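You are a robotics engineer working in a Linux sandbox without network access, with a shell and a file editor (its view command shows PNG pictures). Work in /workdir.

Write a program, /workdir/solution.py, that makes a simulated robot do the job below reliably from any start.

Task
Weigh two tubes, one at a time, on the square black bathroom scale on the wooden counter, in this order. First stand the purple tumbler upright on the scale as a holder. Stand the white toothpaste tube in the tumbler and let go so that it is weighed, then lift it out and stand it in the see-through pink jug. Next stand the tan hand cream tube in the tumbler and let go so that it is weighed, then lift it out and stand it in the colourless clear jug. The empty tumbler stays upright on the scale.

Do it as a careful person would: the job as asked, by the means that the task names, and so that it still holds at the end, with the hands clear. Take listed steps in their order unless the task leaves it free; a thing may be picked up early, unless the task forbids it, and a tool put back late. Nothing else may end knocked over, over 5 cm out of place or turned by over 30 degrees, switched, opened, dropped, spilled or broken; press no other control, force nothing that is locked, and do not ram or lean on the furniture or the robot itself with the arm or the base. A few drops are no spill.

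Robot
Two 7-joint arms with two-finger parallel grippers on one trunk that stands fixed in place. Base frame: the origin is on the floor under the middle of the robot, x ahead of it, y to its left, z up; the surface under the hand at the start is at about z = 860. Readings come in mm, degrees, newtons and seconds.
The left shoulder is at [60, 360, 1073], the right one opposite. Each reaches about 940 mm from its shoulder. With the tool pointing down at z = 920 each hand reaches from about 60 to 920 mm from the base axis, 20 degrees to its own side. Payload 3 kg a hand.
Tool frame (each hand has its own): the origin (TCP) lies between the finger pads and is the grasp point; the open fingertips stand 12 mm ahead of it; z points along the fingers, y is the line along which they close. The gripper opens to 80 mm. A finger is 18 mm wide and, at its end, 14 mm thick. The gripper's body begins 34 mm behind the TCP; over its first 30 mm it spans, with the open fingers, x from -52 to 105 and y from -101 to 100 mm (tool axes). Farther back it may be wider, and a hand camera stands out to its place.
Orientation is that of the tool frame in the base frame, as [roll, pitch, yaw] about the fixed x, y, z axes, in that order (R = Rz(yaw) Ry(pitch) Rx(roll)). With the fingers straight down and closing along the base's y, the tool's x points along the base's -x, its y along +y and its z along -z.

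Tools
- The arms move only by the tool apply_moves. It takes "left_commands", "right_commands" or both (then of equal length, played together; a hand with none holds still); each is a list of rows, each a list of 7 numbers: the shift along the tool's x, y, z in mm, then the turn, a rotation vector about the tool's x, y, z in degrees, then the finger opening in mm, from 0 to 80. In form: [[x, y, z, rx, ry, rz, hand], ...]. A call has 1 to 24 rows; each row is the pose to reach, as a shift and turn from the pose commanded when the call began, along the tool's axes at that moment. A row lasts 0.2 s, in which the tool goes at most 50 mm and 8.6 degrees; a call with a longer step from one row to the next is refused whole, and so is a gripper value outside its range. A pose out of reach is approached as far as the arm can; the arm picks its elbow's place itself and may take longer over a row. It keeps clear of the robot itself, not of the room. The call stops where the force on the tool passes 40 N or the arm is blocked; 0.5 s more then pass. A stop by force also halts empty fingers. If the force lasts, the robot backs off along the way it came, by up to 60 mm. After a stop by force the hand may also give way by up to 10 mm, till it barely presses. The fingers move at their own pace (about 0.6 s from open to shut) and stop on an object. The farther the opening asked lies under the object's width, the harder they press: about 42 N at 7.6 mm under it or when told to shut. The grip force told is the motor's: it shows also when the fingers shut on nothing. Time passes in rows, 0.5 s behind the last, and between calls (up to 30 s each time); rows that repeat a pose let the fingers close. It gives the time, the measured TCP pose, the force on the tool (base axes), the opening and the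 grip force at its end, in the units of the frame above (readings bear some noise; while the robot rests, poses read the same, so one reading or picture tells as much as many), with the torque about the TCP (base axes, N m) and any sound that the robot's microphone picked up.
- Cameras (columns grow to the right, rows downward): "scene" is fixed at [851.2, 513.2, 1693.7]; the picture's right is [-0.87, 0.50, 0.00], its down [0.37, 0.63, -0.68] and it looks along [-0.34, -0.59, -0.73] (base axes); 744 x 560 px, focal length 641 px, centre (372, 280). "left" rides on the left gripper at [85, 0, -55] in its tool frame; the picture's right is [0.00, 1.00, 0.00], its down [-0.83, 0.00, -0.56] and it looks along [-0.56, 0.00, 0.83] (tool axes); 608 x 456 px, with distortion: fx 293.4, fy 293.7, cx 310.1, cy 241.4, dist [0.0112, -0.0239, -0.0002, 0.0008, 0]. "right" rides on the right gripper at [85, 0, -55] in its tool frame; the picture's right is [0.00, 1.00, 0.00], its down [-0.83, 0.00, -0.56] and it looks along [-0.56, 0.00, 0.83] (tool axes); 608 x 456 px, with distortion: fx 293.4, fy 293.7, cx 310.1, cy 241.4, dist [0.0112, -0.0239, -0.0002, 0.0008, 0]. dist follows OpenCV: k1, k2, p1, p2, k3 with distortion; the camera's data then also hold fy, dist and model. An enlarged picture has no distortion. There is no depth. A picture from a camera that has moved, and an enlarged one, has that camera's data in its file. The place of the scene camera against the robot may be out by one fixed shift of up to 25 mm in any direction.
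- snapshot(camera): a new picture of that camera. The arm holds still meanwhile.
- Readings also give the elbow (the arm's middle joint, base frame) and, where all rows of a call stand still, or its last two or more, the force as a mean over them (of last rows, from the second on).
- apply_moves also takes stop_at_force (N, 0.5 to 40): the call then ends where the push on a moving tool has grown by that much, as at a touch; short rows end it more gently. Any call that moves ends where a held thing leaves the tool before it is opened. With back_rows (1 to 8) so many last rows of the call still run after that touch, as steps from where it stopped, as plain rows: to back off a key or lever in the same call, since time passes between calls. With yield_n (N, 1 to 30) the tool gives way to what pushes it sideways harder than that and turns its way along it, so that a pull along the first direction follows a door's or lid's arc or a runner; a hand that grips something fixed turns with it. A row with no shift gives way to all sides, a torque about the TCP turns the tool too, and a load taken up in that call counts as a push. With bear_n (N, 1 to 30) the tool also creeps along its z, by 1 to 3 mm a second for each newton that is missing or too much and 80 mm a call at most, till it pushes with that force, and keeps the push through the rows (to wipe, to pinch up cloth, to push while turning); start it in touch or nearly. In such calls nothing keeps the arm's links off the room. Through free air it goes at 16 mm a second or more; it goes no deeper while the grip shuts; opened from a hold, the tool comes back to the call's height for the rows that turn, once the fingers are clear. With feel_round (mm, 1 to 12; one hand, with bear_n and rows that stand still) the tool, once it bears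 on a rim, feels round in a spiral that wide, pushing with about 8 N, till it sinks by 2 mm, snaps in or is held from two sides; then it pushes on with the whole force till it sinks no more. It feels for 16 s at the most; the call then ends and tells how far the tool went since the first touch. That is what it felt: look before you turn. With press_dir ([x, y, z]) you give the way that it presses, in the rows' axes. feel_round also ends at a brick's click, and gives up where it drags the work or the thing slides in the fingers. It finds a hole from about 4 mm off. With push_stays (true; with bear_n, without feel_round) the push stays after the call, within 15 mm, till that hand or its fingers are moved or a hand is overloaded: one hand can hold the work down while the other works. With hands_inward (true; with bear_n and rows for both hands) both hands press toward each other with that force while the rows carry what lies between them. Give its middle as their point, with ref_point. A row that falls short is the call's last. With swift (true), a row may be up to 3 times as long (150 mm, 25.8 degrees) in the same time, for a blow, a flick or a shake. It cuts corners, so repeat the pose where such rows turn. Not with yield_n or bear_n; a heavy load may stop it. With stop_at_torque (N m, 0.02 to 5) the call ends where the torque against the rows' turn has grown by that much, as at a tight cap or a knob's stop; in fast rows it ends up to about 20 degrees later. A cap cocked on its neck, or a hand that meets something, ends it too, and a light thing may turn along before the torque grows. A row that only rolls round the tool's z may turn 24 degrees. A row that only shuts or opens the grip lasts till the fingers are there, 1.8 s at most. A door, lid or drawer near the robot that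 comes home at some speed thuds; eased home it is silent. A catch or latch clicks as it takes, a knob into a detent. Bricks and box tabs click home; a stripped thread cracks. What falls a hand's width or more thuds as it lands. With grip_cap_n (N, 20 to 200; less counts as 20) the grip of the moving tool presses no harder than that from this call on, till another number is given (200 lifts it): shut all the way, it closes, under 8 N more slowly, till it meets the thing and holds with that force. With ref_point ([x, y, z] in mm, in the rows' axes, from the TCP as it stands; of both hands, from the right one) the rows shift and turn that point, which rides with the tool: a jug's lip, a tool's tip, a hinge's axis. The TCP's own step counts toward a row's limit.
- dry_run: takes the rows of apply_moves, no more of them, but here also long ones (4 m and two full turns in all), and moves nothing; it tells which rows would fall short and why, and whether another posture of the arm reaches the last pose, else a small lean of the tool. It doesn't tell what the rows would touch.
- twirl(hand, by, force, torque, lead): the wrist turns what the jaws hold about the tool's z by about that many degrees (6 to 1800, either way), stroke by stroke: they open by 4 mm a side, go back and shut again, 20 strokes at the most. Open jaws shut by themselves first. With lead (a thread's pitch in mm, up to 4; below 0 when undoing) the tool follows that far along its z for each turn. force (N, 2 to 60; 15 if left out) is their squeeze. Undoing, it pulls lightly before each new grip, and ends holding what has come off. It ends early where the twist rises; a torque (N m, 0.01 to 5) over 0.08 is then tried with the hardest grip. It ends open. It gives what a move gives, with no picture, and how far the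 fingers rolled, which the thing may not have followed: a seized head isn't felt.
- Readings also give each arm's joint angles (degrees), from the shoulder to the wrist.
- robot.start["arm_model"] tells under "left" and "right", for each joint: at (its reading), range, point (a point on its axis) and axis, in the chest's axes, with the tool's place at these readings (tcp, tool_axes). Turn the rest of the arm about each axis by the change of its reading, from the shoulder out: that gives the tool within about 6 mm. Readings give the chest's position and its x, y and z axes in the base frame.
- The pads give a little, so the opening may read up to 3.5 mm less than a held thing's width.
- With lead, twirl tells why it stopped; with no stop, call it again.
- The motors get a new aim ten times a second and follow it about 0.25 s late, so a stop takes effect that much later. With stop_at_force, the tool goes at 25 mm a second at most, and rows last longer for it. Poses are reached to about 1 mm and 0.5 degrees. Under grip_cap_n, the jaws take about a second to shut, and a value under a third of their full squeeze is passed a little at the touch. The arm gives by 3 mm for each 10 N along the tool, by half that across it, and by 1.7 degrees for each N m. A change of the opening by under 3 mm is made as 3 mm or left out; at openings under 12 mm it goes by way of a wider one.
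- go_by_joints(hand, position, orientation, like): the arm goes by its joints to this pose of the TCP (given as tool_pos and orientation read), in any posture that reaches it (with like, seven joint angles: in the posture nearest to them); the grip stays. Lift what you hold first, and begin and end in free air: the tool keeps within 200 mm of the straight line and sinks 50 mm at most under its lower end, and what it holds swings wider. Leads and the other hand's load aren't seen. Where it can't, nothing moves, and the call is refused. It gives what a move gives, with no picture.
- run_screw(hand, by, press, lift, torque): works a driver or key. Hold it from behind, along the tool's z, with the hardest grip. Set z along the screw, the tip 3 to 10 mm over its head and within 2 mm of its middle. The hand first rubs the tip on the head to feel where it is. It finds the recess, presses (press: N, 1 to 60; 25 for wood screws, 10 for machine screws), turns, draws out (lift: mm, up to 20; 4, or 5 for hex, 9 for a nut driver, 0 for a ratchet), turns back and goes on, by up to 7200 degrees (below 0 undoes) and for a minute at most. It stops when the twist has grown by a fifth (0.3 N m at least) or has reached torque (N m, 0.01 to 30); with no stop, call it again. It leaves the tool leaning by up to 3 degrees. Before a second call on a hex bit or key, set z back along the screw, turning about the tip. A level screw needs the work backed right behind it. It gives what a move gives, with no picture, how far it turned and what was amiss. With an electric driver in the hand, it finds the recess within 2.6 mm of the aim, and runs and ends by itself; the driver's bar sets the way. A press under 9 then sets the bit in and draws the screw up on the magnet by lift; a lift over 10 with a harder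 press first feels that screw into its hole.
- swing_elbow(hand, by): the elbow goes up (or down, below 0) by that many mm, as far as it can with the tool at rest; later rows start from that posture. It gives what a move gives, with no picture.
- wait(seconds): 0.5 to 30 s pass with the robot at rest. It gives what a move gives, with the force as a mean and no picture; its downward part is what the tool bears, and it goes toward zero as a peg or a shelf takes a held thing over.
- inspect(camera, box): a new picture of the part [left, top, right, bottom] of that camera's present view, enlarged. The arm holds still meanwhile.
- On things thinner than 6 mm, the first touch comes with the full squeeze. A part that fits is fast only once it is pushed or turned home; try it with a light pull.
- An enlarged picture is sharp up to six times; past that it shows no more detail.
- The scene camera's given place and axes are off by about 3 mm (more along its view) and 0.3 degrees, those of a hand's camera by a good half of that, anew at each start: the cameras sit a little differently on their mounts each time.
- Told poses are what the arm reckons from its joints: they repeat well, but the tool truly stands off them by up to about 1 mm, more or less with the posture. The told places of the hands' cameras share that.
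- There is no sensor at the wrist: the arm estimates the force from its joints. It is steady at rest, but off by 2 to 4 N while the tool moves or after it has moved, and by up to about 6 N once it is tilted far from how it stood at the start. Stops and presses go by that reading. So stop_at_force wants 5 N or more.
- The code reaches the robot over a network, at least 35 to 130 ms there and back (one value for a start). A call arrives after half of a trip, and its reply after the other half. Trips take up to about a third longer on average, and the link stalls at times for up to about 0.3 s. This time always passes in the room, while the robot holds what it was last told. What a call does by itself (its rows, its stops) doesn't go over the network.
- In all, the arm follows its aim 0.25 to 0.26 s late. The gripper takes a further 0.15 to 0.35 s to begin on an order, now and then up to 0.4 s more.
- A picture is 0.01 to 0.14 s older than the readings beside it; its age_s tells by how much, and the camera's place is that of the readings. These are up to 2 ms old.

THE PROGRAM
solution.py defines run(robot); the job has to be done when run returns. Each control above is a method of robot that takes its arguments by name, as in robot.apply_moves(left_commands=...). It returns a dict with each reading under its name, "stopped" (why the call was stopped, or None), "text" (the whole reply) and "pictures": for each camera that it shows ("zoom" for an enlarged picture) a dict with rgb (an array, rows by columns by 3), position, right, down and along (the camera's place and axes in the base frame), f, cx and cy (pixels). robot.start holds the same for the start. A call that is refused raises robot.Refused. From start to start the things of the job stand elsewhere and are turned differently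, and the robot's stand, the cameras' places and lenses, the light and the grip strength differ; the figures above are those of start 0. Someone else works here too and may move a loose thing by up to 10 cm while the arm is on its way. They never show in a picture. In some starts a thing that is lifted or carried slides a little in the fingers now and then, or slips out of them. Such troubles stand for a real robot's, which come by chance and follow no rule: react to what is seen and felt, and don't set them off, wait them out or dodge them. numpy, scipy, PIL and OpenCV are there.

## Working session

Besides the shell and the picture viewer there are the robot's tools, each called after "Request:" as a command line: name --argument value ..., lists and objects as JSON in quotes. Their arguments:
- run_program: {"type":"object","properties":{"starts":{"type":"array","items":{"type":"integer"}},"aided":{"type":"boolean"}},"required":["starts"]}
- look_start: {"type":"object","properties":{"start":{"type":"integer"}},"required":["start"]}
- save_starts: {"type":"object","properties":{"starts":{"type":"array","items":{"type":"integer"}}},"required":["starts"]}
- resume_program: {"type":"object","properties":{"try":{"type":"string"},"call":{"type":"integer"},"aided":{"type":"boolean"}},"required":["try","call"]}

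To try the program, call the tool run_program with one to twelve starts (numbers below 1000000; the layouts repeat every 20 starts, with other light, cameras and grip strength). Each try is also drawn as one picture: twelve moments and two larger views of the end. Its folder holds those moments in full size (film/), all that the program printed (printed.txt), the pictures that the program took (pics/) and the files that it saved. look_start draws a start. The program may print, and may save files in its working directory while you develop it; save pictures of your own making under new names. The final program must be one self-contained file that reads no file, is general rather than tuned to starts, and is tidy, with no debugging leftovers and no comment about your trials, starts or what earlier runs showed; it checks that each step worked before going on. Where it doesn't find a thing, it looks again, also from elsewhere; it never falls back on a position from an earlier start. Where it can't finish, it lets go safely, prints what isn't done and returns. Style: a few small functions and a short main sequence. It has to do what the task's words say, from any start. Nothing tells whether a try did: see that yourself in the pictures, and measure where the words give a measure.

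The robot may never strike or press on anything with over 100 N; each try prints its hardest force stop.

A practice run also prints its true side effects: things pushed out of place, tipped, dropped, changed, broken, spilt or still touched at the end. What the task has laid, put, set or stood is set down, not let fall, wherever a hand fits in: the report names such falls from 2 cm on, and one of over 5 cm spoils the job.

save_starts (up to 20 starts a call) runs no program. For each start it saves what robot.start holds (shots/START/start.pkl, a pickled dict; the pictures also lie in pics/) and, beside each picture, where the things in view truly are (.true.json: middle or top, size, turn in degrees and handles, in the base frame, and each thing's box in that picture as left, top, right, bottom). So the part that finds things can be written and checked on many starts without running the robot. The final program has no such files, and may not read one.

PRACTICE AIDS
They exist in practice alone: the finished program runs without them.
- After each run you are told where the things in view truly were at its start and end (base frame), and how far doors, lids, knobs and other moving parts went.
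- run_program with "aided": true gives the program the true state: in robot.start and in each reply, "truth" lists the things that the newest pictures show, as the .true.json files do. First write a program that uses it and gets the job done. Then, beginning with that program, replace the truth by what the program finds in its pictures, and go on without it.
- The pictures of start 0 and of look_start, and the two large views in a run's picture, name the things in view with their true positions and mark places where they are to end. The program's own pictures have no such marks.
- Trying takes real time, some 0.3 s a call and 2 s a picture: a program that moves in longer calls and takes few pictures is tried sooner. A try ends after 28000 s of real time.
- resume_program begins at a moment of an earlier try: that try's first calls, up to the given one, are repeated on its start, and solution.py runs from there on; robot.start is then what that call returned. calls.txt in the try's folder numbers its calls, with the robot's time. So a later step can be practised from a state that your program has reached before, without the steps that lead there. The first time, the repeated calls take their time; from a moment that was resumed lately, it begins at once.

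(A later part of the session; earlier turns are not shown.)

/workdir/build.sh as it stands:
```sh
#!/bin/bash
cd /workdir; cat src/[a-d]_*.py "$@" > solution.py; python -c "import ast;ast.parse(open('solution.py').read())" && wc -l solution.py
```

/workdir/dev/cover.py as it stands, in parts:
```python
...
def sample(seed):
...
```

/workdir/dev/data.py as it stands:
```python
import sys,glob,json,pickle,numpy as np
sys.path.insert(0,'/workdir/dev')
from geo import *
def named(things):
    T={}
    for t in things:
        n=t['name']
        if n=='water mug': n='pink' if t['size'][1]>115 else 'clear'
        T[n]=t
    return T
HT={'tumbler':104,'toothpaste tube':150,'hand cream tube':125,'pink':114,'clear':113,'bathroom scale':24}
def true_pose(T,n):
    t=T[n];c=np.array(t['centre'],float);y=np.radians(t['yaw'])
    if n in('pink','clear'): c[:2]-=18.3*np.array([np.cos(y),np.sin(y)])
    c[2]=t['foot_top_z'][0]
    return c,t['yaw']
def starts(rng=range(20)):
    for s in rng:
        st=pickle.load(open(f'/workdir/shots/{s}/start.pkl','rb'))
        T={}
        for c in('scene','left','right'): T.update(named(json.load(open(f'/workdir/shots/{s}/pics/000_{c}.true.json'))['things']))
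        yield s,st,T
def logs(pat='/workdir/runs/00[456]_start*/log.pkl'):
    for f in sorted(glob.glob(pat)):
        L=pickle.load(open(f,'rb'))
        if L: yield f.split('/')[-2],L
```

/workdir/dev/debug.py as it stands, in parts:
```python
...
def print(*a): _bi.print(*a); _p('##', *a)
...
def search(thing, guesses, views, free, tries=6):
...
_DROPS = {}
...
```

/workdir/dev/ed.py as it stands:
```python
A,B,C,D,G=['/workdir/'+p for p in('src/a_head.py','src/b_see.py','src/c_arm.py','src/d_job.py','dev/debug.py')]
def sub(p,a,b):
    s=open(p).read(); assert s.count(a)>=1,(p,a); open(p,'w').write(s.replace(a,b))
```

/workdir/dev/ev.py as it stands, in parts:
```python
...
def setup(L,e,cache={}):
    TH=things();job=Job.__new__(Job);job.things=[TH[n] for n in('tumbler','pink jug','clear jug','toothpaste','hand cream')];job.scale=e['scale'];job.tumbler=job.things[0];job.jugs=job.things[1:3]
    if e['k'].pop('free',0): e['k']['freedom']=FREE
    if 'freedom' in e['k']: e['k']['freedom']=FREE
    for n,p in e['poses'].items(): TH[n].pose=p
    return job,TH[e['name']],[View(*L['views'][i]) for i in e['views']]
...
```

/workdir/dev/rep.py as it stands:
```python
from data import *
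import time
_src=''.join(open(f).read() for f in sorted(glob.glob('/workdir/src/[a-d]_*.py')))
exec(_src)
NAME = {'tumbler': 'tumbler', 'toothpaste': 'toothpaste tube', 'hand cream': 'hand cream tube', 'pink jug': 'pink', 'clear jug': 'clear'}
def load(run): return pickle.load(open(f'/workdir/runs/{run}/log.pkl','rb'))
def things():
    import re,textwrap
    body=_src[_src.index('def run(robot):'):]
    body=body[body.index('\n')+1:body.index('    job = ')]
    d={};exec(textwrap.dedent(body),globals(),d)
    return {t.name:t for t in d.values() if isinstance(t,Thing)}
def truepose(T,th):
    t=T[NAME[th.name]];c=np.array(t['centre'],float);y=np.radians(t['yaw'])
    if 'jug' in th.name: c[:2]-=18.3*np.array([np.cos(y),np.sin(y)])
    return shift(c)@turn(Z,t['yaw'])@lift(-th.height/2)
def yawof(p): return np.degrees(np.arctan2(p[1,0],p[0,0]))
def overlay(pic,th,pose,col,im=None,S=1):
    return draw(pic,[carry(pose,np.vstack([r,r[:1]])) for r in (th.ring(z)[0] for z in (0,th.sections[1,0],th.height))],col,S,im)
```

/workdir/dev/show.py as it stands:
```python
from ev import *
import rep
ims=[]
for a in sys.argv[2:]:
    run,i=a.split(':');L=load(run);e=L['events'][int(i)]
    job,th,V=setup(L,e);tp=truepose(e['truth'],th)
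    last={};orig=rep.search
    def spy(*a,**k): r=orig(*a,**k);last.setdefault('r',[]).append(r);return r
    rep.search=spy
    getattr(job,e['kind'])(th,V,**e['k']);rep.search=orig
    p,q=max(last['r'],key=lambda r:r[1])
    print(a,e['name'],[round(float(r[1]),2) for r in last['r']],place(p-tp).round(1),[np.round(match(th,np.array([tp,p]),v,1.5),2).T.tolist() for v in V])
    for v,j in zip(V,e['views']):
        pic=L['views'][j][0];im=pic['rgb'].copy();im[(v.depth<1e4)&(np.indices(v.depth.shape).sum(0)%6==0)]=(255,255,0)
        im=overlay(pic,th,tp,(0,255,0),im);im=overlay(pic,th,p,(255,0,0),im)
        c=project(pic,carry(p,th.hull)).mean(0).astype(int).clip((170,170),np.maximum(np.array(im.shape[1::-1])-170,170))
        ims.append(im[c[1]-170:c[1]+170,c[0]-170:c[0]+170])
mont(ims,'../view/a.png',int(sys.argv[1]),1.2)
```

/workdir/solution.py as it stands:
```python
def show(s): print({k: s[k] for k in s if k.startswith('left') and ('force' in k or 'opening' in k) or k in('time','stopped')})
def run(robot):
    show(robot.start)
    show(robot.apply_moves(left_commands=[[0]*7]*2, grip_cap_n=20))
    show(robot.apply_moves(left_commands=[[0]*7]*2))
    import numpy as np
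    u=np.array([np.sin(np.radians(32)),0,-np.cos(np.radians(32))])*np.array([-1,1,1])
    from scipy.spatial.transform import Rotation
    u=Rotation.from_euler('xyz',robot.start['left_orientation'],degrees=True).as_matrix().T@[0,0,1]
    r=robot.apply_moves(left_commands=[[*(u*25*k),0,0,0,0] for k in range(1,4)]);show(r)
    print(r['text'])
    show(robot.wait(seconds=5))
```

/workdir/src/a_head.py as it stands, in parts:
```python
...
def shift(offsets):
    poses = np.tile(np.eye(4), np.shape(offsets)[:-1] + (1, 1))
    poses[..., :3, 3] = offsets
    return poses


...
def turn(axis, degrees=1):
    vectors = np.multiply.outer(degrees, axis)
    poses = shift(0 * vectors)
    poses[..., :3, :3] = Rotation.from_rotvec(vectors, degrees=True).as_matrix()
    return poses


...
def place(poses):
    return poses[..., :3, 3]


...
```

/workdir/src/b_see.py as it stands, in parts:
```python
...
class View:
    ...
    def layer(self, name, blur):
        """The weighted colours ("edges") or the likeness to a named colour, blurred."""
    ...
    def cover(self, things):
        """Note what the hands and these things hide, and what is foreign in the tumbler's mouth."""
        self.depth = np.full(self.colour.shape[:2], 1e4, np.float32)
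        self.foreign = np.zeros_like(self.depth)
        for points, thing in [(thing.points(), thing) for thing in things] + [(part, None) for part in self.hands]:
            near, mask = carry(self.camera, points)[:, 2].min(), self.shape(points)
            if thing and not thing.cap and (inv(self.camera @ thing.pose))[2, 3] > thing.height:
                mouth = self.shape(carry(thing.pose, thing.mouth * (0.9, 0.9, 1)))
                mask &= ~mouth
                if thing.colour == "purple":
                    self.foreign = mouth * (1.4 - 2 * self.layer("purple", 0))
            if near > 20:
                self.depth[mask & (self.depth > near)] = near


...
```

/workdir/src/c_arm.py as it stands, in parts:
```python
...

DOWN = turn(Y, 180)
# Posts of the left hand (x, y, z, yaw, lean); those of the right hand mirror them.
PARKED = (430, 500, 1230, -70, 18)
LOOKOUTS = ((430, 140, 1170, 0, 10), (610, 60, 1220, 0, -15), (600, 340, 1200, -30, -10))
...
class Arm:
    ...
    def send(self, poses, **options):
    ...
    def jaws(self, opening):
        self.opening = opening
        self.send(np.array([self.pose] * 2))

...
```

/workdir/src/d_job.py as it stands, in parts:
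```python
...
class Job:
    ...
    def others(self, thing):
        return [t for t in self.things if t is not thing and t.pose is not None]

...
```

```bash
cd /workdir/dev && python - <<'EOF'
from ed import *
sub(C,'''        self.opening = opening
        self.send(np.array([self.pose] * 2))''','''        self.opening = opening
        self.send(np.array([self.pose] * 2), grip_cap_n=GENTLE_GRIP)''')
sub(C,'DOWN = turn(Y, 180)\n','DOWN = turn(Y, 180)\nGENTLE_GRIP = 20\n')
from rep import *
L=load('010_start23')
for i,e in enumerate(L['events']):
    if e['name']=='hand cream': print(i,e['kind'],e['views'])
EOF
cd /workdir; grep -h " fix q" runs/010_*/out.txt runs/008_*/out.txt | awk '{for(i=1;i<=NF;i++) if($i ~ /^q/) printf "%s:%s ", $3, $i}'
```

```text
4 find [2, 3, 4, 5]
22 track [30, 31]
23 track [32, 33]
24 track [34, 35]
26 track [36, 37]
28 track [38, 39]
30 track [40, 41]
35 find [42, 43, 44, 45]
37 track [46, 47]
42 find [48, 49, 50, 51]
44 track [52, 53]
46 track [54, 55]
48 track [56, 57]
50 track [58, 59]
55 find [60, 61, 62, 63]
toothpaste:q0.53 toothpaste:q0.49 toothpaste:q0.60 hand:q0.22 hand:q0.52 hand:q0.70 toothpaste:q0.81 toothpaste:q1.01 toothpaste:q0.87 hand:q1.06 hand:q0.98 hand:q1.43 toothpaste:q0.63 toothpaste:q0.88 toothpaste:q0.90 hand:q0.35 hand:q0.68 hand:q0.83 hand:q0.45 hand:q0.02 hand:q0.47 hand:q0.21 hand:q0.30 toothpaste:q0.59 toothpaste:q0.91 toothpaste:q0.88 hand:q0.50 hand:q0.88 hand:q0.71 toothpaste:q0.45 toothpaste:q0.65 toothpaste:q0.62 hand:q0.79 hand:q0.83 hand:q0.97 toothpaste:q0.78 toothpaste:q0.59 toothpaste:q0.65 toothpaste:q0.66 toothpaste:q0.91 toothpaste:q0.98 toothpaste:q0.84 toothpaste:q0.27 toothpaste:q0.28 hand:q0.83 hand:q0.80 hand:q1.15 hand:q-0.75 toothpaste:q0.60 toothpaste:q0.71 toothpaste:q0.80 hand:q0.66 hand:q0.72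 hand:q1.01 toothpaste:q0.90 toothpaste:q1.07 toothpaste:q1.02 hand:q0.91 hand:q0.94 hand:q1.32 
```

```bash
cd /workdir/dev && python show.py 4 010_start23:37 010_start23:44 010_start23:26 010_start23:46 | cut -c1-300
```

```text
010_start23:37 hand cream [0.45, 0.02] [ 5.1  2.  -3.5] [[[0.33, 0.46], [0.02, 0.4]], [[0.26, 0.27], [0.3, 0.22]]]
010_start23:44 hand cream [0.42, 0.21] [ 5.2  2.2 -3.5] [[[0.3, 0.5], [-0.07, 0.41]], [[0.25, 0.27], [0.31, 0.25]]]
010_start23:26 hand cream [0.46, 0.35] [ 1.5  1.4 -3.5] [[[0.25, 0.41], [0.03, 0.39]], [[0.24, 0.28], [0.32, 0.22]]]
010_start23:46 hand cream [0.41, 0.3] [ 5.4  2.1 -3.5] [[[0.38, 0.42], [0.03, 0.38]], [[0.28, 0.12], [0.29, 0.17]]]
```

View /workdir/view/a.png

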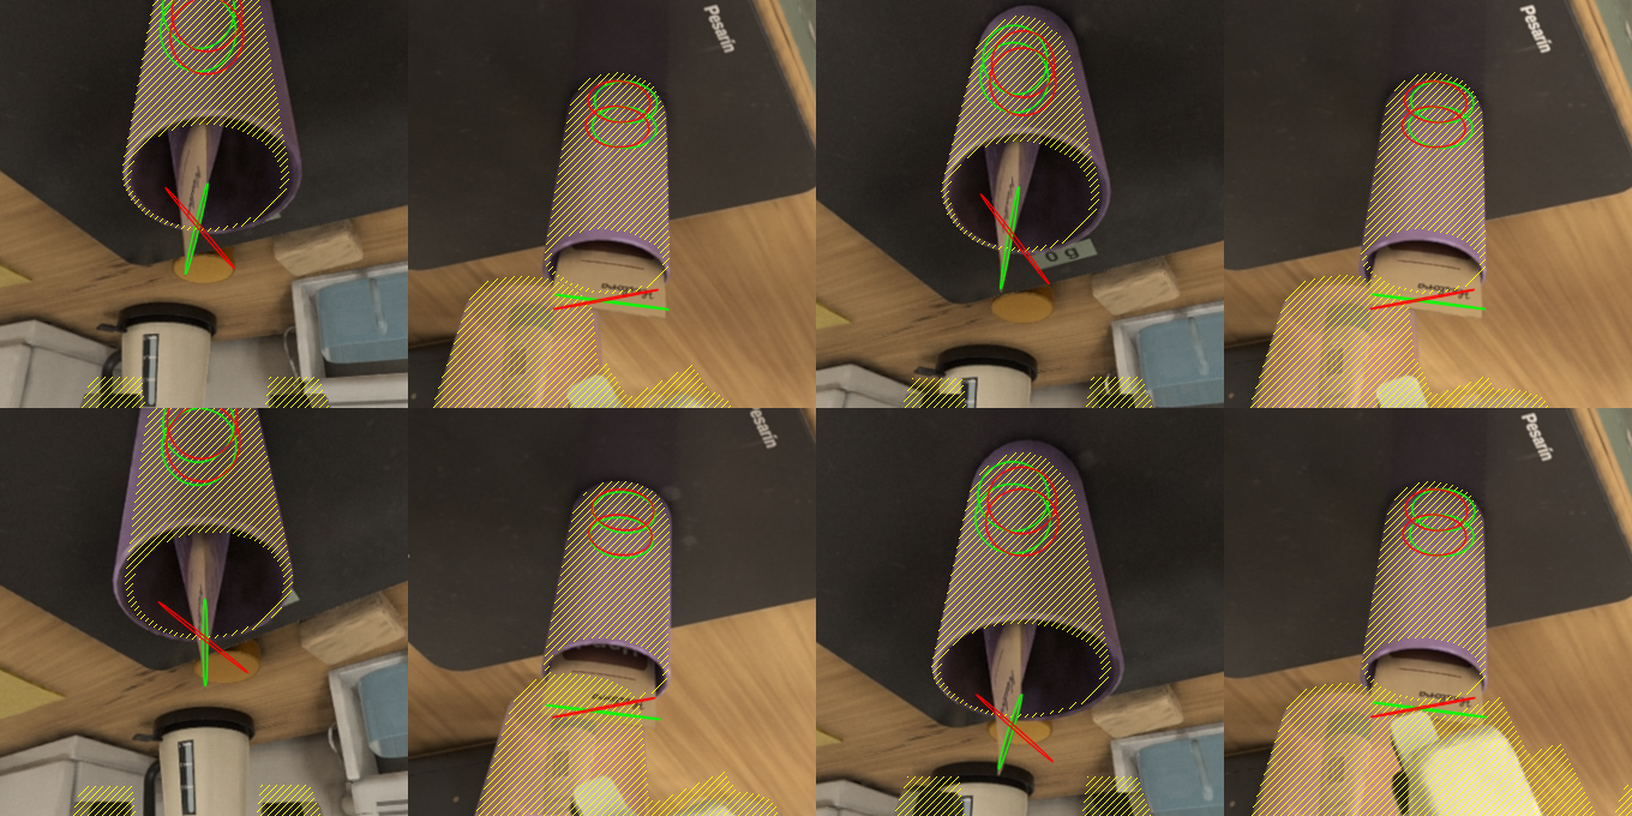

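```bash
cd /workdir/dev && cat > t4.py <<'EOF'
from ev import *
import rep
def one(run):
    L=load(run);out=[]
    for i,e in enumerate(L['events']):
        T=e['truth']
        if e['name']!='tumbler' or 'tumbler' not in T or T['tumbler']['foot_top_z'][0]<880 or T['tumbler'].get('tilt',0)>4 or e['held']: continue
        job,th,V=setup(L,e);th.pose=truepose(T,th)
        for tube in job.things[3:]:
            tp=truepose(T,tube);inside=norm(place(tp-th.pose))<15
            other=[t for t in job.things[3:] if t is not tube][0]
            if norm(place(truepose(T,other)-th.pose))<15: continue
            keep=tube.pose
            for rep_ in range(3):
                tube.pose=shift(place(th.pose)+[*RANDOM.normal(size=2)*2.5,4])@turn(Z,yawof(tp)+RANDOM.normal()*8 if inside else RANDOM.uniform(0,180))
                for v in V: v.cover(job.others(tube))
                out.append((tube.name,e['kind'],bool(inside),search(tube,tube.pose[None],V,FIXED)[1]))
            tube.pose=keep
    return out
runs=[r.split('/')[-1] for pat in sys.argv[1:] for r in sorted(glob.glob('/workdir/runs/'+pat))]
R=sum(mp.Pool(2).map(one,runs,1),[]);G=collections.defaultdict(list)
for r in R: G[r[:3]].append(r[3])
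for k in sorted(G): print(k,len(G[k]),np.percentile(G[k],[0,2,10,50,90,98,100]).round(2))
EOF
OMP_NUM_THREADS=1 python t4.py '010_*' '008_*' '007_*'
```

```text
('hand cream', 'find', False) 63 [-1.   -0.96 -0.88 -0.72 -0.65 -0.58 -0.56]
('hand cream', 'find', True) 66 [0.05 0.2  0.29 0.49 0.67 0.74 0.79]
('hand cream', 'track', False) 48 [-0.94 -0.94 -0.91 -0.76 -0.63 -0.56 -0.56]
('hand cream', 'track', True) 81 [-0.07  0.09  0.25  0.57  0.9   1.17  1.19]
('toothpaste', 'find', False) 63 [-0.84 -0.81 -0.73 -0.67 -0.63 -0.59 -0.51]
('toothpaste', 'find', True) 9 [0.4  0.41 0.46 0.59 0.74 0.77 0.77]
('toothpaste', 'track', False) 48 [-0.86 -0.81 -0.76 -0.69 -0.61 -0.54 -0.5 ]
('toothpaste', 'track', True) 84 [0.1  0.13 0.23 0.57 0.8  0.94 1.01]
```

```bash
cd /workdir/dev && python - <<'EOF'
from ed import *
sub(B,'mouth * (1.4 - 2 * self.layer("purple", 0))','mouth * (1.75 - 2 * self.layer("purple", 0))')
EOF
OMP_NUM_THREADS=1 python t4.py '010_*' '008_*' '007_*'; cd ..; for r in 21 29 30; do echo == $r; grep -v "see " runs/010_start$r/out.txt | grep -B2 -A3 "##" | cut -c1-170; done
```

```text
('hand cream', 'find', False) 63 [-0.71 -0.67 -0.61 -0.51 -0.46 -0.4  -0.37]
('hand cream', 'find', True) 66 [0.25 0.43 0.52 0.68 0.87 0.94 1.  ]
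('hand cream', 'track', False) 48 [-0.7  -0.69 -0.66 -0.56 -0.48 -0.45 -0.39]
('hand cream', 'track', True) 81 [0.23 0.32 0.44 0.76 1.11 1.41 1.43]
('toothpaste', 'find', False) 63 [-0.64 -0.63 -0.56 -0.52 -0.47 -0.44 -0.37]
('toothpaste', 'find', True) 9 [0.54 0.55 0.61 0.73 0.88 0.91 0.92]
('toothpaste', 'track', False) 48 [-0.67 -0.62 -0.6  -0.54 -0.47 -0.4  -0.4 ]
('toothpaste', 'track', True) 84 [0.21 0.22 0.34 0.68 0.92 1.08 1.15]
== 21
  25.0 plan tumbler -> scale ('right', array([652., -92., 953.]), array([ 0., -0.,  0.]))
  52.0 ## Looking again: the tumbler is not where it was.
  75.7 plan tumbler -> scale ('right', array([634.,   1., 953.]), array([30., -8.,  0.]))
 106.5 picked tumbler gap 61.2 err -2.5 -3.0 0.2 tilt 0.2/0 true [637   2 912]
 106.5 aim tumbler -> scale [ 609. -217.  977.] [30. -8. -0.] gap 61.2 [21.4, 26.0, 11.8, 103.3, -8.1, 43.3, 7.4]
--
 131.9 aim toothpaste -> tumbler [ 610. -216. 1024.] [ 74. -32.   0.] gap 7.9 [14.7, 34.8, 24.7, 92.3, 13.3, 31.8, -51.5]
 135.0    stop stopped in row 9 (right hand): the held thing left the tool; the comma [667.0, 24.3, 1104.2]
 135.0 ## Looking again: the toothpaste slipped from the fingers.
 159.6 plan toothpaste -> tumbler ('right', array([668.,  32., 996.]), array([ 77., -16.,   0.]))
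 189.4 picked toothpaste gap 7.9 err -1.0 -3.4 -0.6 yaw 1 tilt 0.5/0 true [669  33 935]
 189.4 aim toothpaste -> tumbler [ 611. -213. 1024.] [ 74. -16.   0.] gap 7.9 [8.1, 31.7, 27.2, 92.7, -4.3, 47.2, -41.0]
--
 313.2    stop stopped in row 11 (left hand): the force on the tool changed by as muc [724.1, 241.0, 983.1]
 313.2 lower True 1.1 gap 7.4 [864.0, 990.0]
 339.2 ## Done.
== 29
 152.1 aim hand cream -> tumbler [ 582. -241. 1007.] [ 11. -32.   0.] gap 7.4 [63.5, 37.3, -10.9, 86.4, -26.5, 36.5, 63.3]
 155.6    stop stopped in row 8 (right hand): the held thing left the tool; the comma [588.5, 140.9, 1000.9]
 155.6 ## Looking again: the hand cream slipped from the fingers.
 181.4 plan hand cream -> tumbler ('right', array([573., 169., 979.]), array([ 26., -24.,   0.]))
 212.4 picked hand cream gap 7.0 err -0.4 1.0 -0.2 yaw 0 tilt 0.0/2 true [573 170 923]
 212.4 aim hand cream -> tumbler [ 583. -238. 1007.] [ 13. -24.   0.] gap 7.0 [65.0, 31.4, -20.0, 97.0, -6.6, 33.7, 40.9]
--
 263.4    stop stopped in row 11 (right hand): the force on the tool changed by as mu [752.3, 157.4, 986.6]
 263.4 lower True 2.7 gap 5.8 [864.0, 990.0]
 289.4 ## Done.
== 30
  78.1 picked toothpaste gap 7.8 err -0.8 0.1 0.3 yaw 0 tilt 0.3/0 true [597  17 935]
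  78.1 aim toothpaste -> tumbler [ 582. -233. 1024.] [-12.  -0.   0.] gap 7.8 [36.5, 22.3, -1.4, 99.3, 0.4, 58.2, 46.4]
  83.6 ## Looking again: the toothpaste slipped from the fingers.
 107.1 plan toothpaste -> tumbler ('right', array([ 581., -232., 1024.]), array([-10.,  -0.,  -0.]))
 136.2 picked toothpaste gap 7.8 err 1.7 0.7 0.6 yaw 2 tilt 0.4/2 true [ 580 -232  963]
 136.2 aim toothpaste -> tumbler [ 582. -231. 1024.] [-10.   0.  -0.] gap 7.8 [24.0, 0.9, -10.1, 124.8, 0.2, 54.0, 24.0]
--
 164.2 aim toothpaste -> pink jug [ 751.  -39. 1000.] [ 11. -24.   0.] gap 8.6 [18.2, -6.3, -4.0, 140.7, -22.5, 24.9, 41.7]
 165.9    stop stopped in row 4 (right hand): the held thing left the tool; the comma [579.2, -232.2, 1105.3]
 165.9 ## Looking again: the toothpaste slipped from the fingers.
 188.6 plan toothpaste -> pink jug ('right', array([ 579., -231., 1024.]), array([175.,  24.,   0.]))
 219.9 picked toothpaste gap 8.6 err 1.9 0.6 0.2 yaw 3 tilt 0.4/1 true [ 576 -230  963]
 219.9 aim toothpaste -> pink jug [ 751.  -39. 1000.] [185.  24.   0.] gap 8.6 [68.8, -10.8, -54.8, 139.9, -35.6, 27.7, -133.1]
--
 306.4    stop stopped in row 11 (left hand): the force on the tool changed by as muc [676.3, 266.0, 989.1]
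 306.4 lower True 2.0 gap 5.5 [864.0, 989.0]
 329.9 ## Done.
```

```bash
cd /workdir && sed -i 's/mouth \* (1.75 - 2/mouth * (1.9 - 2/' src/b_see.py && cat > dev/drops.py <<'EOF'
import random as _rd
_DROPS.update({k: _rd.uniform(0.5, 0.92) for k in _rd.sample([('tumbler', 'scale'), ('toothpaste', 'tumbler'), ('toothpaste', 'pink jug'), ('hand cream', 'tumbler'), ('hand cream', 'clear jug')], 3)})
EOF
./build.sh dev/debug.py dev/drops.py
```

```text
873 solution.py
```

Request:
run_program --starts '[41,43,44,46,55,58]' --aided true

```text
start 41: the program ran to its end; ended at 748 s after 343 calls; force stops 0; side effects: none; picture: runs/014_start41/film.png
truly, at the start (base frame, mm): tumbler middle [655.0, -91.0, 912.0], turned -80.0 degrees; bathroom scale pan top [672.0, -300.0, 884.0], turned 90.0 degrees; toothpaste tube middle [670.0, 108.0, 935.0], turned -101.0 degrees; water mug middle [800.0, -22.0, 917.0], turned 90.0 degrees; hand cream tube middle [587.0, 187.0, 922.0], turned -47.0 degrees; water mug middle [724.0, 257.0, 917.0], turned 90.0 degrees; bathroom scale middle [690.0, -300.0, 872.0], turned 90.0 degrees; dehumidifier switch middle [992.0, -265.0, 1128.0], turned to -0.0 degrees (shut 0.0, open 24.0); label printer print button middle [700.0, 438.0, 901.0], slid to -0.0 (shut 0.0, open 2.0)
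truly, at the end (base frame, mm): tumbler middle [612.0, -211.0, 936.0], turned -72.0 degrees; bathroom scale pan top [672.0, -300.0, 884.0], turned 90.0 degrees; toothpaste tube middle [801.0, -40.0, 939.0], turned 20.0 degrees; water mug middle [800.0, -22.0, 917.0], turned 90.0 degrees; hand cream tube middle [723.0, 247.0, 926.0], turned -40.0 degrees; water mug middle [724.0, 261.0, 917.0], turned 83.0 degrees; label printer switch middle [699.0, 485.0, 903.0], turned to 0.0 degrees (shut 0.0, open 24.0); label printer print button middle [700.0, 438.0, 901.0], slid to -0.0 (shut 0.0, open 2.0)
truly, parts that move: dehumidifier switch turns from 0 (shut) to 24 (open) degrees: -0 at the start, -0 to -0 on the way, -0 at the end; label printer print button slides from 0 (shut) to 2 (open) mm: -0 at the start, -0 to -0 on the way, -0 at the end; label printer switch turns from 0 (shut) to 24 (open) degrees: 0 at the start, 0 to 0 on the way, 0 at the end; shoe dryer timer turns from 0 (shut) to 180 (open) degrees: 0 at the start, 0 to 0 on the way, 0 at the end; labels drawer slides from 0 (shut) to 465 (open) mm: 0 at the start, 0 to 0 on the way, 0 at the end; label printer tape lid turns from 0 (shut) to 100 (open) degrees: -0 at the start, -0 to -0 on the way, -0 at the end; carbon monoxide alarm test button slides from 0 (shut) to 2 (open) mm: -0 at the start, -0 to -0 on the way, -0 at the end; carbon monoxide alarm battery lid turns from 0 (shut) to 120 (open) degrees: -0 at the start, -0 to -0 on the way, -0 at the end
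Looking again: the tumbler slipped from the fingers.
Looking again: the toothpaste slipped from the fingers.
Looking again: there is no room to set the toothpaste down.
Looking again: there is no room to set the toothpaste down.
Looking again: there is no room to set the toothpaste down.
Looking again: the hand cream slipped from the fingers.
Done.

start 43: the program ran to its end; ended at 597 s after 272 calls; force stops 0; side effects: none; picture: runs/014_start43/film.png
truly, at the start (base frame, mm): tumbler middle [546.0, -27.0, 912.0], turned 86.0 degrees; bathroom scale pan top [622.0, -250.0, 884.0], turned 90.0 degrees; toothpaste tube middle [537.0, 117.0, 935.0], turned -92.0 degrees; water mug middle [750.0, 28.0, 917.0], turned 90.0 degrees; hand cream tube middle [529.0, 263.0, 922.0], turned 5.0 degrees; water mug middle [699.0, 201.0, 917.0], turned -90.0 degrees; label printer print button middle [650.0, 488.0, 901.0], slid to -0.0 (shut 0.0, open 2.0); dehumidifier switch middle [942.0, -215.0, 1128.0], turned to -0.0 degrees (shut 0.0, open 24.0); bathroom scale middle [640.0, -250.0, 872.0], turned 90.0 degrees; label printer switch middle [650.0, 535.0, 903.0], turned to 0.0 degrees (shut 0.0, open 24.0)
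truly, at the end (base frame, mm): tumbler middle [632.0, -232.0, 936.0], turned 100.0 degrees; bathroom scale pan top [622.0, -250.0, 884.0], turned 90.0 degrees; toothpaste tube middle [752.0, 9.0, 939.0], turned -134.0 degrees; water mug middle [750.0, 28.0, 917.0], turned 90.0 degrees; hand cream tube middle [698.0, 223.0, 926.0], turned 41.0 degrees; water mug middle [699.0, 201.0, 917.0], turned -90.0 degrees; label printer switch middle [650.0, 535.0, 903.0], turned to 0.0 degrees (shut 0.0, open 24.0); label printer print button middle [650.0, 488.0, 901.0], slid to -0.0 (shut 0.0, open 2.0); label printer middle [690.0, 510.0, 880.0], turned -90.0 degrees; label printer tape lid middle [726.0, 510.0, 905.0], turned to -0.0 degrees (shut 0.0, open 100.0)
truly, parts that move: label printer print button slides from 0 (shut) to 2 (open) mm: -0 at the start, -0 to -0 on the way, -0 at the end; dehumidifier switch turns from 0 (shut) to 24 (open) degrees: -0 at the start, -0 to -0 on the way, -0 at the end; label printer switch turns from 0 (shut) to 24 (open) degrees: 0 at the start, 0 to 0 on the way, 0 at the end; label printer tape lid turns from 0 (shut) to 100 (open) degrees: -0 at the start, -0 to -0 on the way, -0 at the end; shoe dryer timer turns from 0 (shut) to 180 (open) degrees: 0 at the start, 0 to 0 on the way, 0 at the end; labels drawer slides from 0 (shut) to 465 (open) mm: 0 at the start, 0 to 0 on the way, 0 at the end
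Looking again: the tumbler slipped from the fingers.
Looking again: the toothpaste slipped from the fingers.
Looking again: the hand cream slipped from the fingers.
Looking again: the hand cream slipped from the fingers.
Done.

start 44: the program ran to its end; ended at 696 s after 370 calls; force stops 0; side effects: none; picture: runs/014_start44/film.png
truly, at the start (base frame, mm): tumbler middle [595.0, -97.0, 912.0], turned 168.0 degrees; bathroom scale pan top [672.0, -300.0, 884.0], turned 90.0 degrees; toothpaste tube middle [585.0, 53.0, 935.0], turned 44.0 degrees; water mug middle [800.0, -22.0, 917.0], turned 90.0 degrees; hand cream tube middle [574.0, 137.0, 922.0], turned -165.0 degrees; water mug middle [747.0, 189.0, 917.0], turned 80.0 degrees; bathroom scale middle [690.0, -300.0, 872.0], turned 90.0 degrees; dehumidifier switch middle [992.0, -265.0, 1128.0], turned to -0.0 degrees (shut 0.0, open 24.0); label printer print button middle [700.0, 438.0, 901.0], slid to -0.0 (shut 0.0, open 2.0); label printer switch middle [699.0, 485.0, 903.0], turned to 0.0 degrees (shut 0.0, open 24.0); polishing pad middle [895.0, -250.0, 875.0]
truly, at the end (base frame, mm): tumbler middle [613.0, -217.0, 936.0], turned 177.0 degrees; bathroom scale pan top [672.0, -300.0, 884.0], turned 90.0 degrees; toothpaste tube middle [801.0, -39.0, 939.0], turned -147.0 degrees; water mug middle [800.0, -22.0, 917.0], turned 90.0 degrees; hand cream tube middle [739.0, 168.0, 926.0], turned -153.0 degrees; water mug middle [747.0, 189.0, 917.0], turned 80.0 degrees; label printer switch middle [699.0, 485.0, 903.0], turned to 0.0 degrees (shut 0.0, open 24.0); label printer print button middle [700.0, 438.0, 901.0], slid to -0.0 (shut 0.0, open 2.0)
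truly, parts that move: dehumidifier switch turns from 0 (shut) to 24 (open) degrees: -0 at the start, -0 to -0 on the way, -0 at the end; label printer print button slides from 0 (shut) to 2 (open) mm: -0 at the start, -0 to -0 on the way, -0 at the end; label printer switch turns from 0 (shut) to 24 (open) degrees: 0 at the start, 0 to 0 on the way, 0 at the end; shoe dryer timer turns from 0 (shut) to 180 (open) degrees: 0 at the start, 0 to 0 on the way, 0 at the end; labels drawer slides from 0 (shut) to 465 (open) mm: 0 at the start, 0 to 0 on the way, 0 at the end; label printer tape lid turns from 0 (shut) to 100 (open) degrees: -0 at the start, -0 to -0 on the way, -0 at the end
Looking again: the tumbler slipped from the fingers.
Looking again: the toothpaste slipped from the fingers.
Looking again: the toothpaste slipped from the fingers.
Looking again: the toothpaste is not where it was.
Looking again: the toothpaste slipped from the fingers.
Looking again: the hand cream slipped from the fingers.
Done.

start 46: the program ran to its end; ended at 1173 s after 559 calls; force stops 0; side effects: clear mug was pushed out of place; picture: runs/014_start46/film.png
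truly, at the start (base frame, mm): tumbler middle [575.0, -66.0, 912.0], turned -120.0 degrees; bathroom scale pan top [672.0, -300.0, 884.0], turned 90.0 degrees; toothpaste tube middle [601.0, 59.0, 935.0], turned -115.0 degrees; water mug middle [772.0, 9.0, 917.0], turned -83.0 degrees; hand cream tube middle [598.0, 152.0, 922.0], turned 63.0 degrees; water mug middle [786.0, 236.0, 917.0], turned 91.0 degrees; bathroom scale middle [690.0, -300.0, 872.0], turned 90.0 degrees; dehumidifier switch middle [992.0, -265.0, 1128.0], turned to -0.0 degrees (shut 0.0, open 24.0)
truly, at the end (base frame, mm): tumbler middle [607.0, -214.0, 936.0], turned -120.0 degrees; bathroom scale pan top [672.0, -300.0, 884.0], turned 90.0 degrees; toothpaste tube middle [772.0, 23.0, 939.0], turned -134.0 degrees; water mug middle [775.0, 9.0, 917.0], turned -82.0 degrees; hand cream tube middle [619.0, -44.0, 922.0], turned 169.0 degrees; water mug middle [621.0, 29.0, 917.0], turned 140.0 degrees; label printer switch middle [700.0, 485.0, 903.0], turned to 0.0 degrees (shut 0.0, open 24.0); label printer print button middle [700.0, 438.0, 901.0], slid to -0.0 (shut 0.0, open 2.0)
truly, parts that move: dehumidifier switch turns from 0 (shut) to 24 (open) degrees: -0 at the start, -0 to -0 on the way, -0 at the end; label printer switch turns from 0 (shut) to 24 (open) degrees: 0 at the start, 0 to 0 on the way, 0 at the end; label printer print button slides from 0 (shut) to 2 (open) mm: -0 at the start, -0 to -0 on the way, -0 at the end; shoe dryer timer turns from 0 (shut) to 180 (open) degrees: 0 at the start, 0 to 0 on the way, 0 at the end; labels drawer slides from 0 (shut) to 465 (open) mm: 0 at the start, 0 to 0 on the way, 0 at the end; label printer tape lid turns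 from 0 (shut) to 100 (open) degrees: -0 at the start, -0 to -0 on the way, -0 at the end; carbon monoxide alarm test button slides from 0 (shut) to 2 (open) mm: -0 at the start, -0 to -0 on the way, -0 at the end; carbon monoxide alarm battery lid turns from 0 (shut) to 120 (open) degrees: -0 at the start, -0 to -0 on the way, -0 at the end
Looking again: the toothpaste slipped from the fingers.
Looking again: the toothpaste slipped from the fingers.
Looking again: the hand cream slipped from the fingers.
Looking again: the clear jug is not where it was.
Looking again: the clear jug is not where it was.
Looking again: the clear jug is not where it was.
Looking again: the clear jug is not where it was.
Looking again: the clear jug is not where it was.
Looking again: the clear jug is not where it was.
Looking again: the clear jug is not where it was.
Looking again: the hand cream is not where it was.
Looking again: the clear jug is not where it was.
Looking again: the clear jug is not where it was.
Not done: the hand cream does not stand in or on the clear jug.

start 55: the program ran to its end; ended at 929 s after 409 calls; force stops 0; side effects: none; picture: runs/014_start55/film.png
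truly, at the start (base frame, mm): tumbler middle [479.0, -86.0, 912.0], turned -147.0 degrees; bathroom scale pan top [572.0, -300.0, 884.0], turned 90.0 degrees; toothpaste tube middle [509.0, 6.0, 935.0], turned -145.0 degrees; water mug middle [644.0, -39.0, 917.0], turned -180.0 degrees; hand cream tube middle [527.0, 142.0, 922.0], turned -37.0 degrees; water mug middle [667.0, 229.0, 917.0], turned 96.0 degrees; dehumidifier switch middle [892.0, -265.0, 1128.0], turned to -0.0 degrees (shut 0.0, open 24.0); bathroom scale middle [590.0, -300.0, 872.0], turned 90.0 degrees; label printer print button middle [600.0, 438.0, 901.0], slid to -0.0 (shut 0.0, open 2.0); label printer switch middle [599.0, 485.0, 903.0], turned to 0.0 degrees (shut 0.0, open 24.0); dehumidifier middle [970.0, -200.0, 1012.0], turned -90.0 degrees; label printer tape lid middle [676.0, 460.0, 905.0], turned to -0.0 degrees (shut 0.0, open 100.0); polishing pad middle [795.0, -250.0, 875.0]; open beeswax tin middle [780.0, -380.0, 871.0], turned -90.0 degrees; label printer middle [640.0, 460.0, 880.0], turned -90.0 degrees
truly, at the end (base frame, mm): tumbler middle [554.0, -251.0, 936.0], turned -148.0 degrees; bathroom scale pan top [572.0, -300.0, 884.0], turned 90.0 degrees; toothpaste tube middle [665.0, -58.0, 932.0], turned -168.0 degrees; water mug middle [649.0, -71.0, 917.0], turned -180.0 degrees; hand cream tube middle [527.0, 142.0, 922.0], turned -37.0 degrees; water mug middle [667.0, 229.0, 917.0], turned 96.0 degrees; label printer switch middle [599.0, 485.0, 903.0], turned to 0.0 degrees (shut 0.0, open 24.0); label printer print button middle [600.0, 438.0, 901.0], slid to -0.0 (shut 0.0, open 2.0); label printer middle [640.0, 460.0, 880.0], turned -90.0 degrees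; label printer tape lid middle [676.0, 460.0, 905.0], turned to -0.0 degrees (shut 0.0, open 100.0); bathroom scale middle [590.0, -300.0, 872.0], turned 90.0 degrees; carbon monoxide alarm middle [639.0, 680.0, 875.0], turned -90.0 degrees
truly, parts that move: dehumidifier switch turns from 0 (shut) to 24 (open) degrees: -0 at the start, -0 to -0 on the way, -0 at the end; label printer print button slides from 0 (shut) to 2 (open) mm: -0 at the start, -0 to -0 on the way, -0 at the end; label printer switch turns from 0 (shut) to 24 (open) degrees: 0 at the start, 0 to 0 on the way, 0 at the end; label printer tape lid turns from 0 (shut) to 100 (open) degrees: -0 at the start, -0 to -0 on the way, -0 at the end; carbon monoxide alarm test button slides from 0 (shut) to 2 (open) mm: -0 at the start, -0 to -0 on the way, -0 at the end; shoe dryer timer turns from 0 (shut) to 180 (open) degrees: 0 at the start, 0 to 0 on the way, 0 at the end; labels drawer slides from 0 (shut) to 465 (open) mm: 0 at the start, 0 to 0 on the way, 0 at the end
Looking again: the tumbler slipped from the fingers.
Looking again: the toothpaste slipped from the fingers.
Looking again: the toothpaste slipped from the fingers.
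Looking again: the left hand met something.
Looking again: the left hand met something.
Looking again: the left hand met something.
Looking again: the left hand met something.
Looking again: the left hand met something.
Looking again: the left hand met something.
Looking again: the left hand met something.
Looking again: the left hand met something.
Looking again: the left hand met something.
Looking again: the left hand met something.
Looking again: the left hand met something.
Not done: the toothpaste does not stand in or on the pink jug.

start 58: the program ran to its end; ended at 817 s after 264 calls; force stops 0; side effects: toothpaste tube on the floor; toothpaste tube was dropped, not set down; picture: runs/014_start58/film.png
truly, at the start (base frame, mm): tumbler middle [611.0, -95.0, 912.0], turned 58.0 degrees; bathroom scale pan top [672.0, -350.0, 884.0], turned 90.0 degrees; toothpaste tube middle [600.0, 14.0, 935.0], turned -140.0 degrees; water mug middle [758.0, -83.0, 917.0], turned 104.0 degrees; hand cream tube middle [613.0, 236.0, 922.0], turned 16.0 degrees; water mug middle [753.0, 151.0, 917.0], turned 130.0 degrees; label printer print button middle [700.0, 388.0, 901.0], slid to -0.0 (shut 0.0, open 2.0); label printer switch middle [700.0, 435.0, 903.0], turned to 0.0 degrees (shut 0.0, open 24.0); label printer tape lid middle [776.0, 410.0, 905.0], turned to -0.0 degrees (shut 0.0, open 100.0)
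truly, at the end (base frame, mm): tumbler middle [612.0, -264.0, 936.0], turned 58.0 degrees; bathroom scale pan top [672.0, -350.0, 884.0], turned 90.0 degrees; toothpaste tube middle [389.0, 79.0, 13.0], turned -21.0 degrees; water mug middle [758.0, -83.0, 917.0], turned 104.0 degrees; hand cream tube middle [613.0, 236.0, 922.0], turned 16.0 degrees; water mug middle [753.0, 151.0, 917.0], turned 130.0 degrees; label printer switch middle [700.0, 435.0, 903.0], turned to 0.0 degrees (shut 0.0, open 24.0); label printer print button middle [700.0, 388.0, 901.0], slid to -0.0 (shut 0.0, open 2.0)
truly, parts that move: label printer print button slides from 0 (shut) to 2 (open) mm: -0 at the start, -0 to -0 on the way, -0 at the end; label printer switch turns from 0 (shut) to 24 (open) degrees: 0 at the start, 0 to 0 on the way, 0 at the end; label printer tape lid turns from 0 (shut) to 100 (open) degrees: -0 at the start, -0 to -0 on the way, -0 at the end; shoe dryer timer turns from 0 (shut) to 180 (open) degrees: 0 at the start, 0 to 0 on the way, 0 at the end; labels drawer slides from 0 (shut) to 465 (open) mm: 0 at the start, 0 to 0 on the way, 0 at the end; dehumidifier switch turns from 0 (shut) to 24 (open) degrees: -0 at the start, -0 to -0 on the way, -0 at the end
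Looking again: the toothpaste slipped from the fingers.
Looking again: the toothpaste is not where it was.
Looking again: the toothpaste is not where it was.
Looking again: the toothpaste is not where it was.
Looking again: the toothpaste is not where it was.
Looking again: the toothpaste is not where it was.
Looking again: the toothpaste is not where it was.
Looking again: the toothpaste is not where it was.
Looking again: the toothpaste is not where it was.
Looking again: the toothpaste is not where it was.
Looking again: the toothpaste is not where it was.
Looking again: the toothpaste is not where it was.
Not done: the toothpaste does not stand in or on the tumbler.
```

```bash
cd /workdir; grep -v "see " runs/014_start46/out.txt | cut -c1-175 | sed 's/stopped in row//; s/the force on the tool changed by as mu/force/' | head -75
```

```text
  24.3 plan tumbler -> scale ('right', array([576., -67., 953.]), array([45.,  0.,  0.]))
  57.2 picked tumbler gap 61.4 err -2.0 -2.3 0.0 tilt 0.4/1 true [576 -67 912]
  57.2 aim tumbler -> scale [ 609. -217.  977.] [45. -0.  0.] gap 61.4 [22.7, 15.5, 7.0, 116.6, -2.3, 48.4, -14.0]
  60.5 aim tumbler -> scale [ 608. -216.  976.] [45. -1. -0.] gap 61.4 [12.6, 7.5, 2.2, 119.9, -0.3, 52.6, -30.2]
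  66.2    stop  13 (right hand): force [608.2, -215.7, 976.9]
  66.2 lower True 1.1 gap 61.4 [884.0, 988.0]
  69.2 plan toothpaste -> tumbler ('right', array([601.,  58., 996.]), array([64., -8.,  0.]))
  82.5 picked toothpaste gap 7.9 err 0.1 -0.9 0.6 yaw 1 tilt 0.1/1 true [602  59 935]
  82.5 aim toothpaste -> tumbler [ 609. -216. 1024.] [66. -8.  0.] gap 7.9 [24.8, 24.6, 13.8, 98.5, -2.2, 50.5, -27.6]
  82.5 DROP 16 20
  86.1 ## Looking again: the toothpaste slipped from the fingers.
 111.9 plan toothpaste -> tumbler ('right', array([599.,  54., 996.]), array([63., -8.,  0.]))
 143.3 picked toothpaste gap 8.4 err 0.1 -0.8 -0.6 yaw -1 tilt 0.2/0 true [598  54 935]
 143.3 aim toothpaste -> tumbler [ 611. -214. 1024.] [58. -8. -0.] gap 8.4 [24.9, 23.5, 13.6, 100.6, -3.5, 49.3, -18.9]
 149.2 aim toothpaste -> tumbler [ 609. -218. 1024.] [58. -8.  0.] gap 8.4 [7.2, -2.1, 5.8, 111.2, 6.4, 65.2, -47.5]
 159.2    stop  14 (right hand): force [609.2, -217.7, 1023.2]
 159.2 lower True -0.4 gap 8.4 [888.0, 1038.0]
 166.6 plan toothpaste -> pink jug ('right', array([ 609., -217., 1024.]), array([ 58., -32.,   0.]))
 176.6 picked toothpaste gap 8.6 err 1.3 1.0 0.6 yaw 0 tilt 0.1/0 true [ 608 -217  963]
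 176.6 aim toothpaste -> pink jug [ 773.   27. 1000.] [ 38. -32.  -0.] gap 8.6 [9.0, -0.3, 2.9, 132.4, 44.8, 32.9, -81.7]
 176.6 DROP 16 20
 180.0 ## Looking again: the toothpaste slipped from the fingers.
 202.7 plan toothpaste -> pink jug ('right', array([ 610., -220., 1020.]), array([ 49., -32.,   0.]))
 232.9 picked toothpaste gap 10.6 err 1.0 -1.6 -4.8 yaw -7 tilt 0.3/1 true [ 609 -218  963]
 232.9 aim toothpaste -> pink jug [ 772.   26. 1000.] [ 39. -32.   0.] gap 10.6 [9.8, -0.7, 3.8, 135.0, 45.0, 25.4, -73.2]
 238.6 aim toothpaste -> pink jug [772.  24. 997.] [ 40. -31.  -1.] gap 10.6 [22.9, 31.8, 6.4, 75.5, 4.7, 41.6, -14.5]
 249.3    stop  15 (right hand): force [772.7, 23.1, 995.2]
 249.3 lower True -1.5 gap 10.6 [864.0, 1015.0]
 252.7 plan hand cream -> tumbler ('right', array([598., 152., 979.]), array([ 63., -24.,   0.]))
 264.0 picked hand cream gap 7.7 err -0.3 -1.4 -0.6 yaw -2 tilt 0.3/1 true [599 151 923]
 264.0 aim hand cream -> tumbler [ 606. -218. 1007.] [ 61. -24.   0.] gap 7.7 [29.6, 30.5, 14.8, 98.3, 1.2, 29.7, -20.9]
 271.4 aim hand cream -> tumbler [ 606. -219. 1016.] [ 61. -24.  -0.] gap 5.0 [1.8, -7.0, 8.1, 122.7, 25.3, 51.0, -64.8]
 281.5    stop  14 (right hand): force [606.4, -218.4, 1014.6]
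 281.5 lower True -0.9 gap 5.0 [888.0, 1014.0]
 288.7 plan hand cream -> clear jug None
 288.7 plan hand cream -> upright on the counter ('right', array([ 606., -218., 1007.]), array([60., -0.,  0.]))
 299.0 picked hand cream gap 6.7 err 0.2 -1.2 -0.9 yaw 0 tilt 0.2/1 true [ 606 -217  951]
 299.0 aim hand cream -> upright on the counter [620. -42. 979.] [60. -0.  0.] gap 6.7 [4.0, 7.0, 10.8, 119.8, -1.5, 53.6, -44.5]
 303.9 aim hand cream -> upright on the counter [619. -42. 980.] [60. -0.  0.] gap 6.7 [15.2, 20.5, 16.1, 101.6, -6.6, 58.6, -26.4]
 309.7    stop  13 (right hand): force [620.0, -41.8, 978.7]
 309.7 lower True -0.9 gap 6.7 [860.0, 986.0]
 317.1 plan hand cream -> clear jug ('left', array([619., -43., 979.]), array([-116.,  -24.,   -0.]))
 332.0 picked hand cream gap 7.7 err 0.2 0.3 0.0 yaw -1 tilt 0.1/0 true [619 -42 923]
 332.0 aim hand cream -> clear jug [789. 217. 983.] [-50. -24.  -0.] gap 7.7 [46.9, 31.6, -20.6, 90.4, 38.4, 65.9, -109.2]
 332.0 DROP 18 22
 341.3 ## Looking again: the hand cream slipped from the fingers.
 364.5 plan hand cream -> clear jug ('left', array([738., 182., 979.]), array([-43., -24.,   0.]))
 412.2 picked hand cream gap 11.5 err 4.4 0.0 0.3 yaw 7 tilt 0.3/2 true [735 184 923]
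 412.2 aim hand cream -> clear jug [792. 221. 983.] [-42. -24.   0.] gap 11.5 [40.1, 26.9, -29.3, 105.2, 42.1, 35.5, -57.6]
 416.2 ## Looking again: the clear jug is not where it was.
 416.2 aim hand cream -> upright on the counter [622. 158. 978.] [-43. -25.   3.] gap 11.3 [35.1, 27.9, -34.0, 84.3, 35.2, 56.4, -51.0]
 421.7 aim hand cream -> upright on the counter [622. 159. 980.] [-43. -24.   3.] gap 11.5 [54.8, 6.4, -34.7, 130.5, 27.7, 22.2, -45.1]
 427.6    stop  13 (left hand): forcec [622.5, 157.6, 980.1]
 427.6 lower True 0.3 gap 11.5 [860.0, 986.0]
 453.3 plan hand cream -> clear jug ('left', array([617., 155., 979.]), array([-45., -16.,  -0.]))
 488.0 picked hand cream gap 11.3 err 3.8 1.1 -0.8 yaw 3 tilt 0.2/1 true [613 155 923]
 488.0 aim hand cream -> clear jug [667. 198. 983.] [-46. -16.  -0.] gap 11.3 [55.4, 10.9, -36.4, 125.9, 25.1, 33.2, -45.4]
 492.1 ## Looking again: the clear jug is not where it was.
 492.1 aim hand cream -> upright on the counter [621. -41. 977.] [-47. -17.   5.] gap 11.3 [51.0, 6.9, -39.2, 108.9, 16.0, 53.3, -41.8]
 498.2 aim hand cream -> upright on the counter [621. -43. 978.] [-48. -16.   7.] gap 11.3 [64.1, 23.6, -30.9, 106.0, 17.4, 37.4, -21.6]
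 504.1    stop  13 (left hand): forcec [620.8, -43.1, 979.2]
 504.1 lower True 1.3 gap 11.3 [860.0, 985.0]
 532.1 plan hand cream -> clear jug ('right', array([618., -46., 979.]), array([134.,   8.,   0.]))
 567.2 picked hand cream gap 11.5 err 3.4 1.8 0.0 yaw 2 tilt 0.2/1 true [614 -46 923]
 567.2 aim hand cream -> clear jug [664.  -2. 983.] [171.   8.   0.] gap 11.5 [25.8, 20.4, 6.0, 105.3, -12.6, 53.5, -91.9]
 571.2 ## Looking again: the clear jug is not where it was.
 571.2 aim hand cream -> upright on the counter [618. 161. 982.] [200.   9.  -5.] gap 11.5 [22.2, 24.2, 12.6, 80.7, -11.3, 70.5, -133.7]
 576.6 aim hand cream -> upright on the counter [618. 161. 982.] [200.   9.  -5.] gap 11.5 [27.8, 38.3, 20.6, 77.6, -14.6, 55.7, -149.8]
 582.6    stop  14 (right hand): force [618.7, 160.5, 980.5]
 582.6 lower True -1.4 gap 11.5 [860.0, 987.0]
 612.3 plan hand cream -> clear jug ('left', array([624., 152., 979.]), array([17., -8.,  0.]))
 647.5 picked hand cream gap 12.0 err 0.6 4.6 -0.4 yaw 3 tilt 0.2/2 true [624 150 923]
 647.5 aim hand cream -> clear jug [608. 217. 983.] [18. -8.  0.] gap 12.0 [45.6, 13.4, -25.3, 118.9, 0.7, 42.9, 38.5]
 651.5 ## Looking again: the clear jug is not where it was.
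 651.5 aim hand cream -> upright on the counter [618. -39. 978.] [18. -8.  1.] gap 12.0 [42.7, -2.6, -26.4, 116.5, -6.6, 59.2, 37.2]
```

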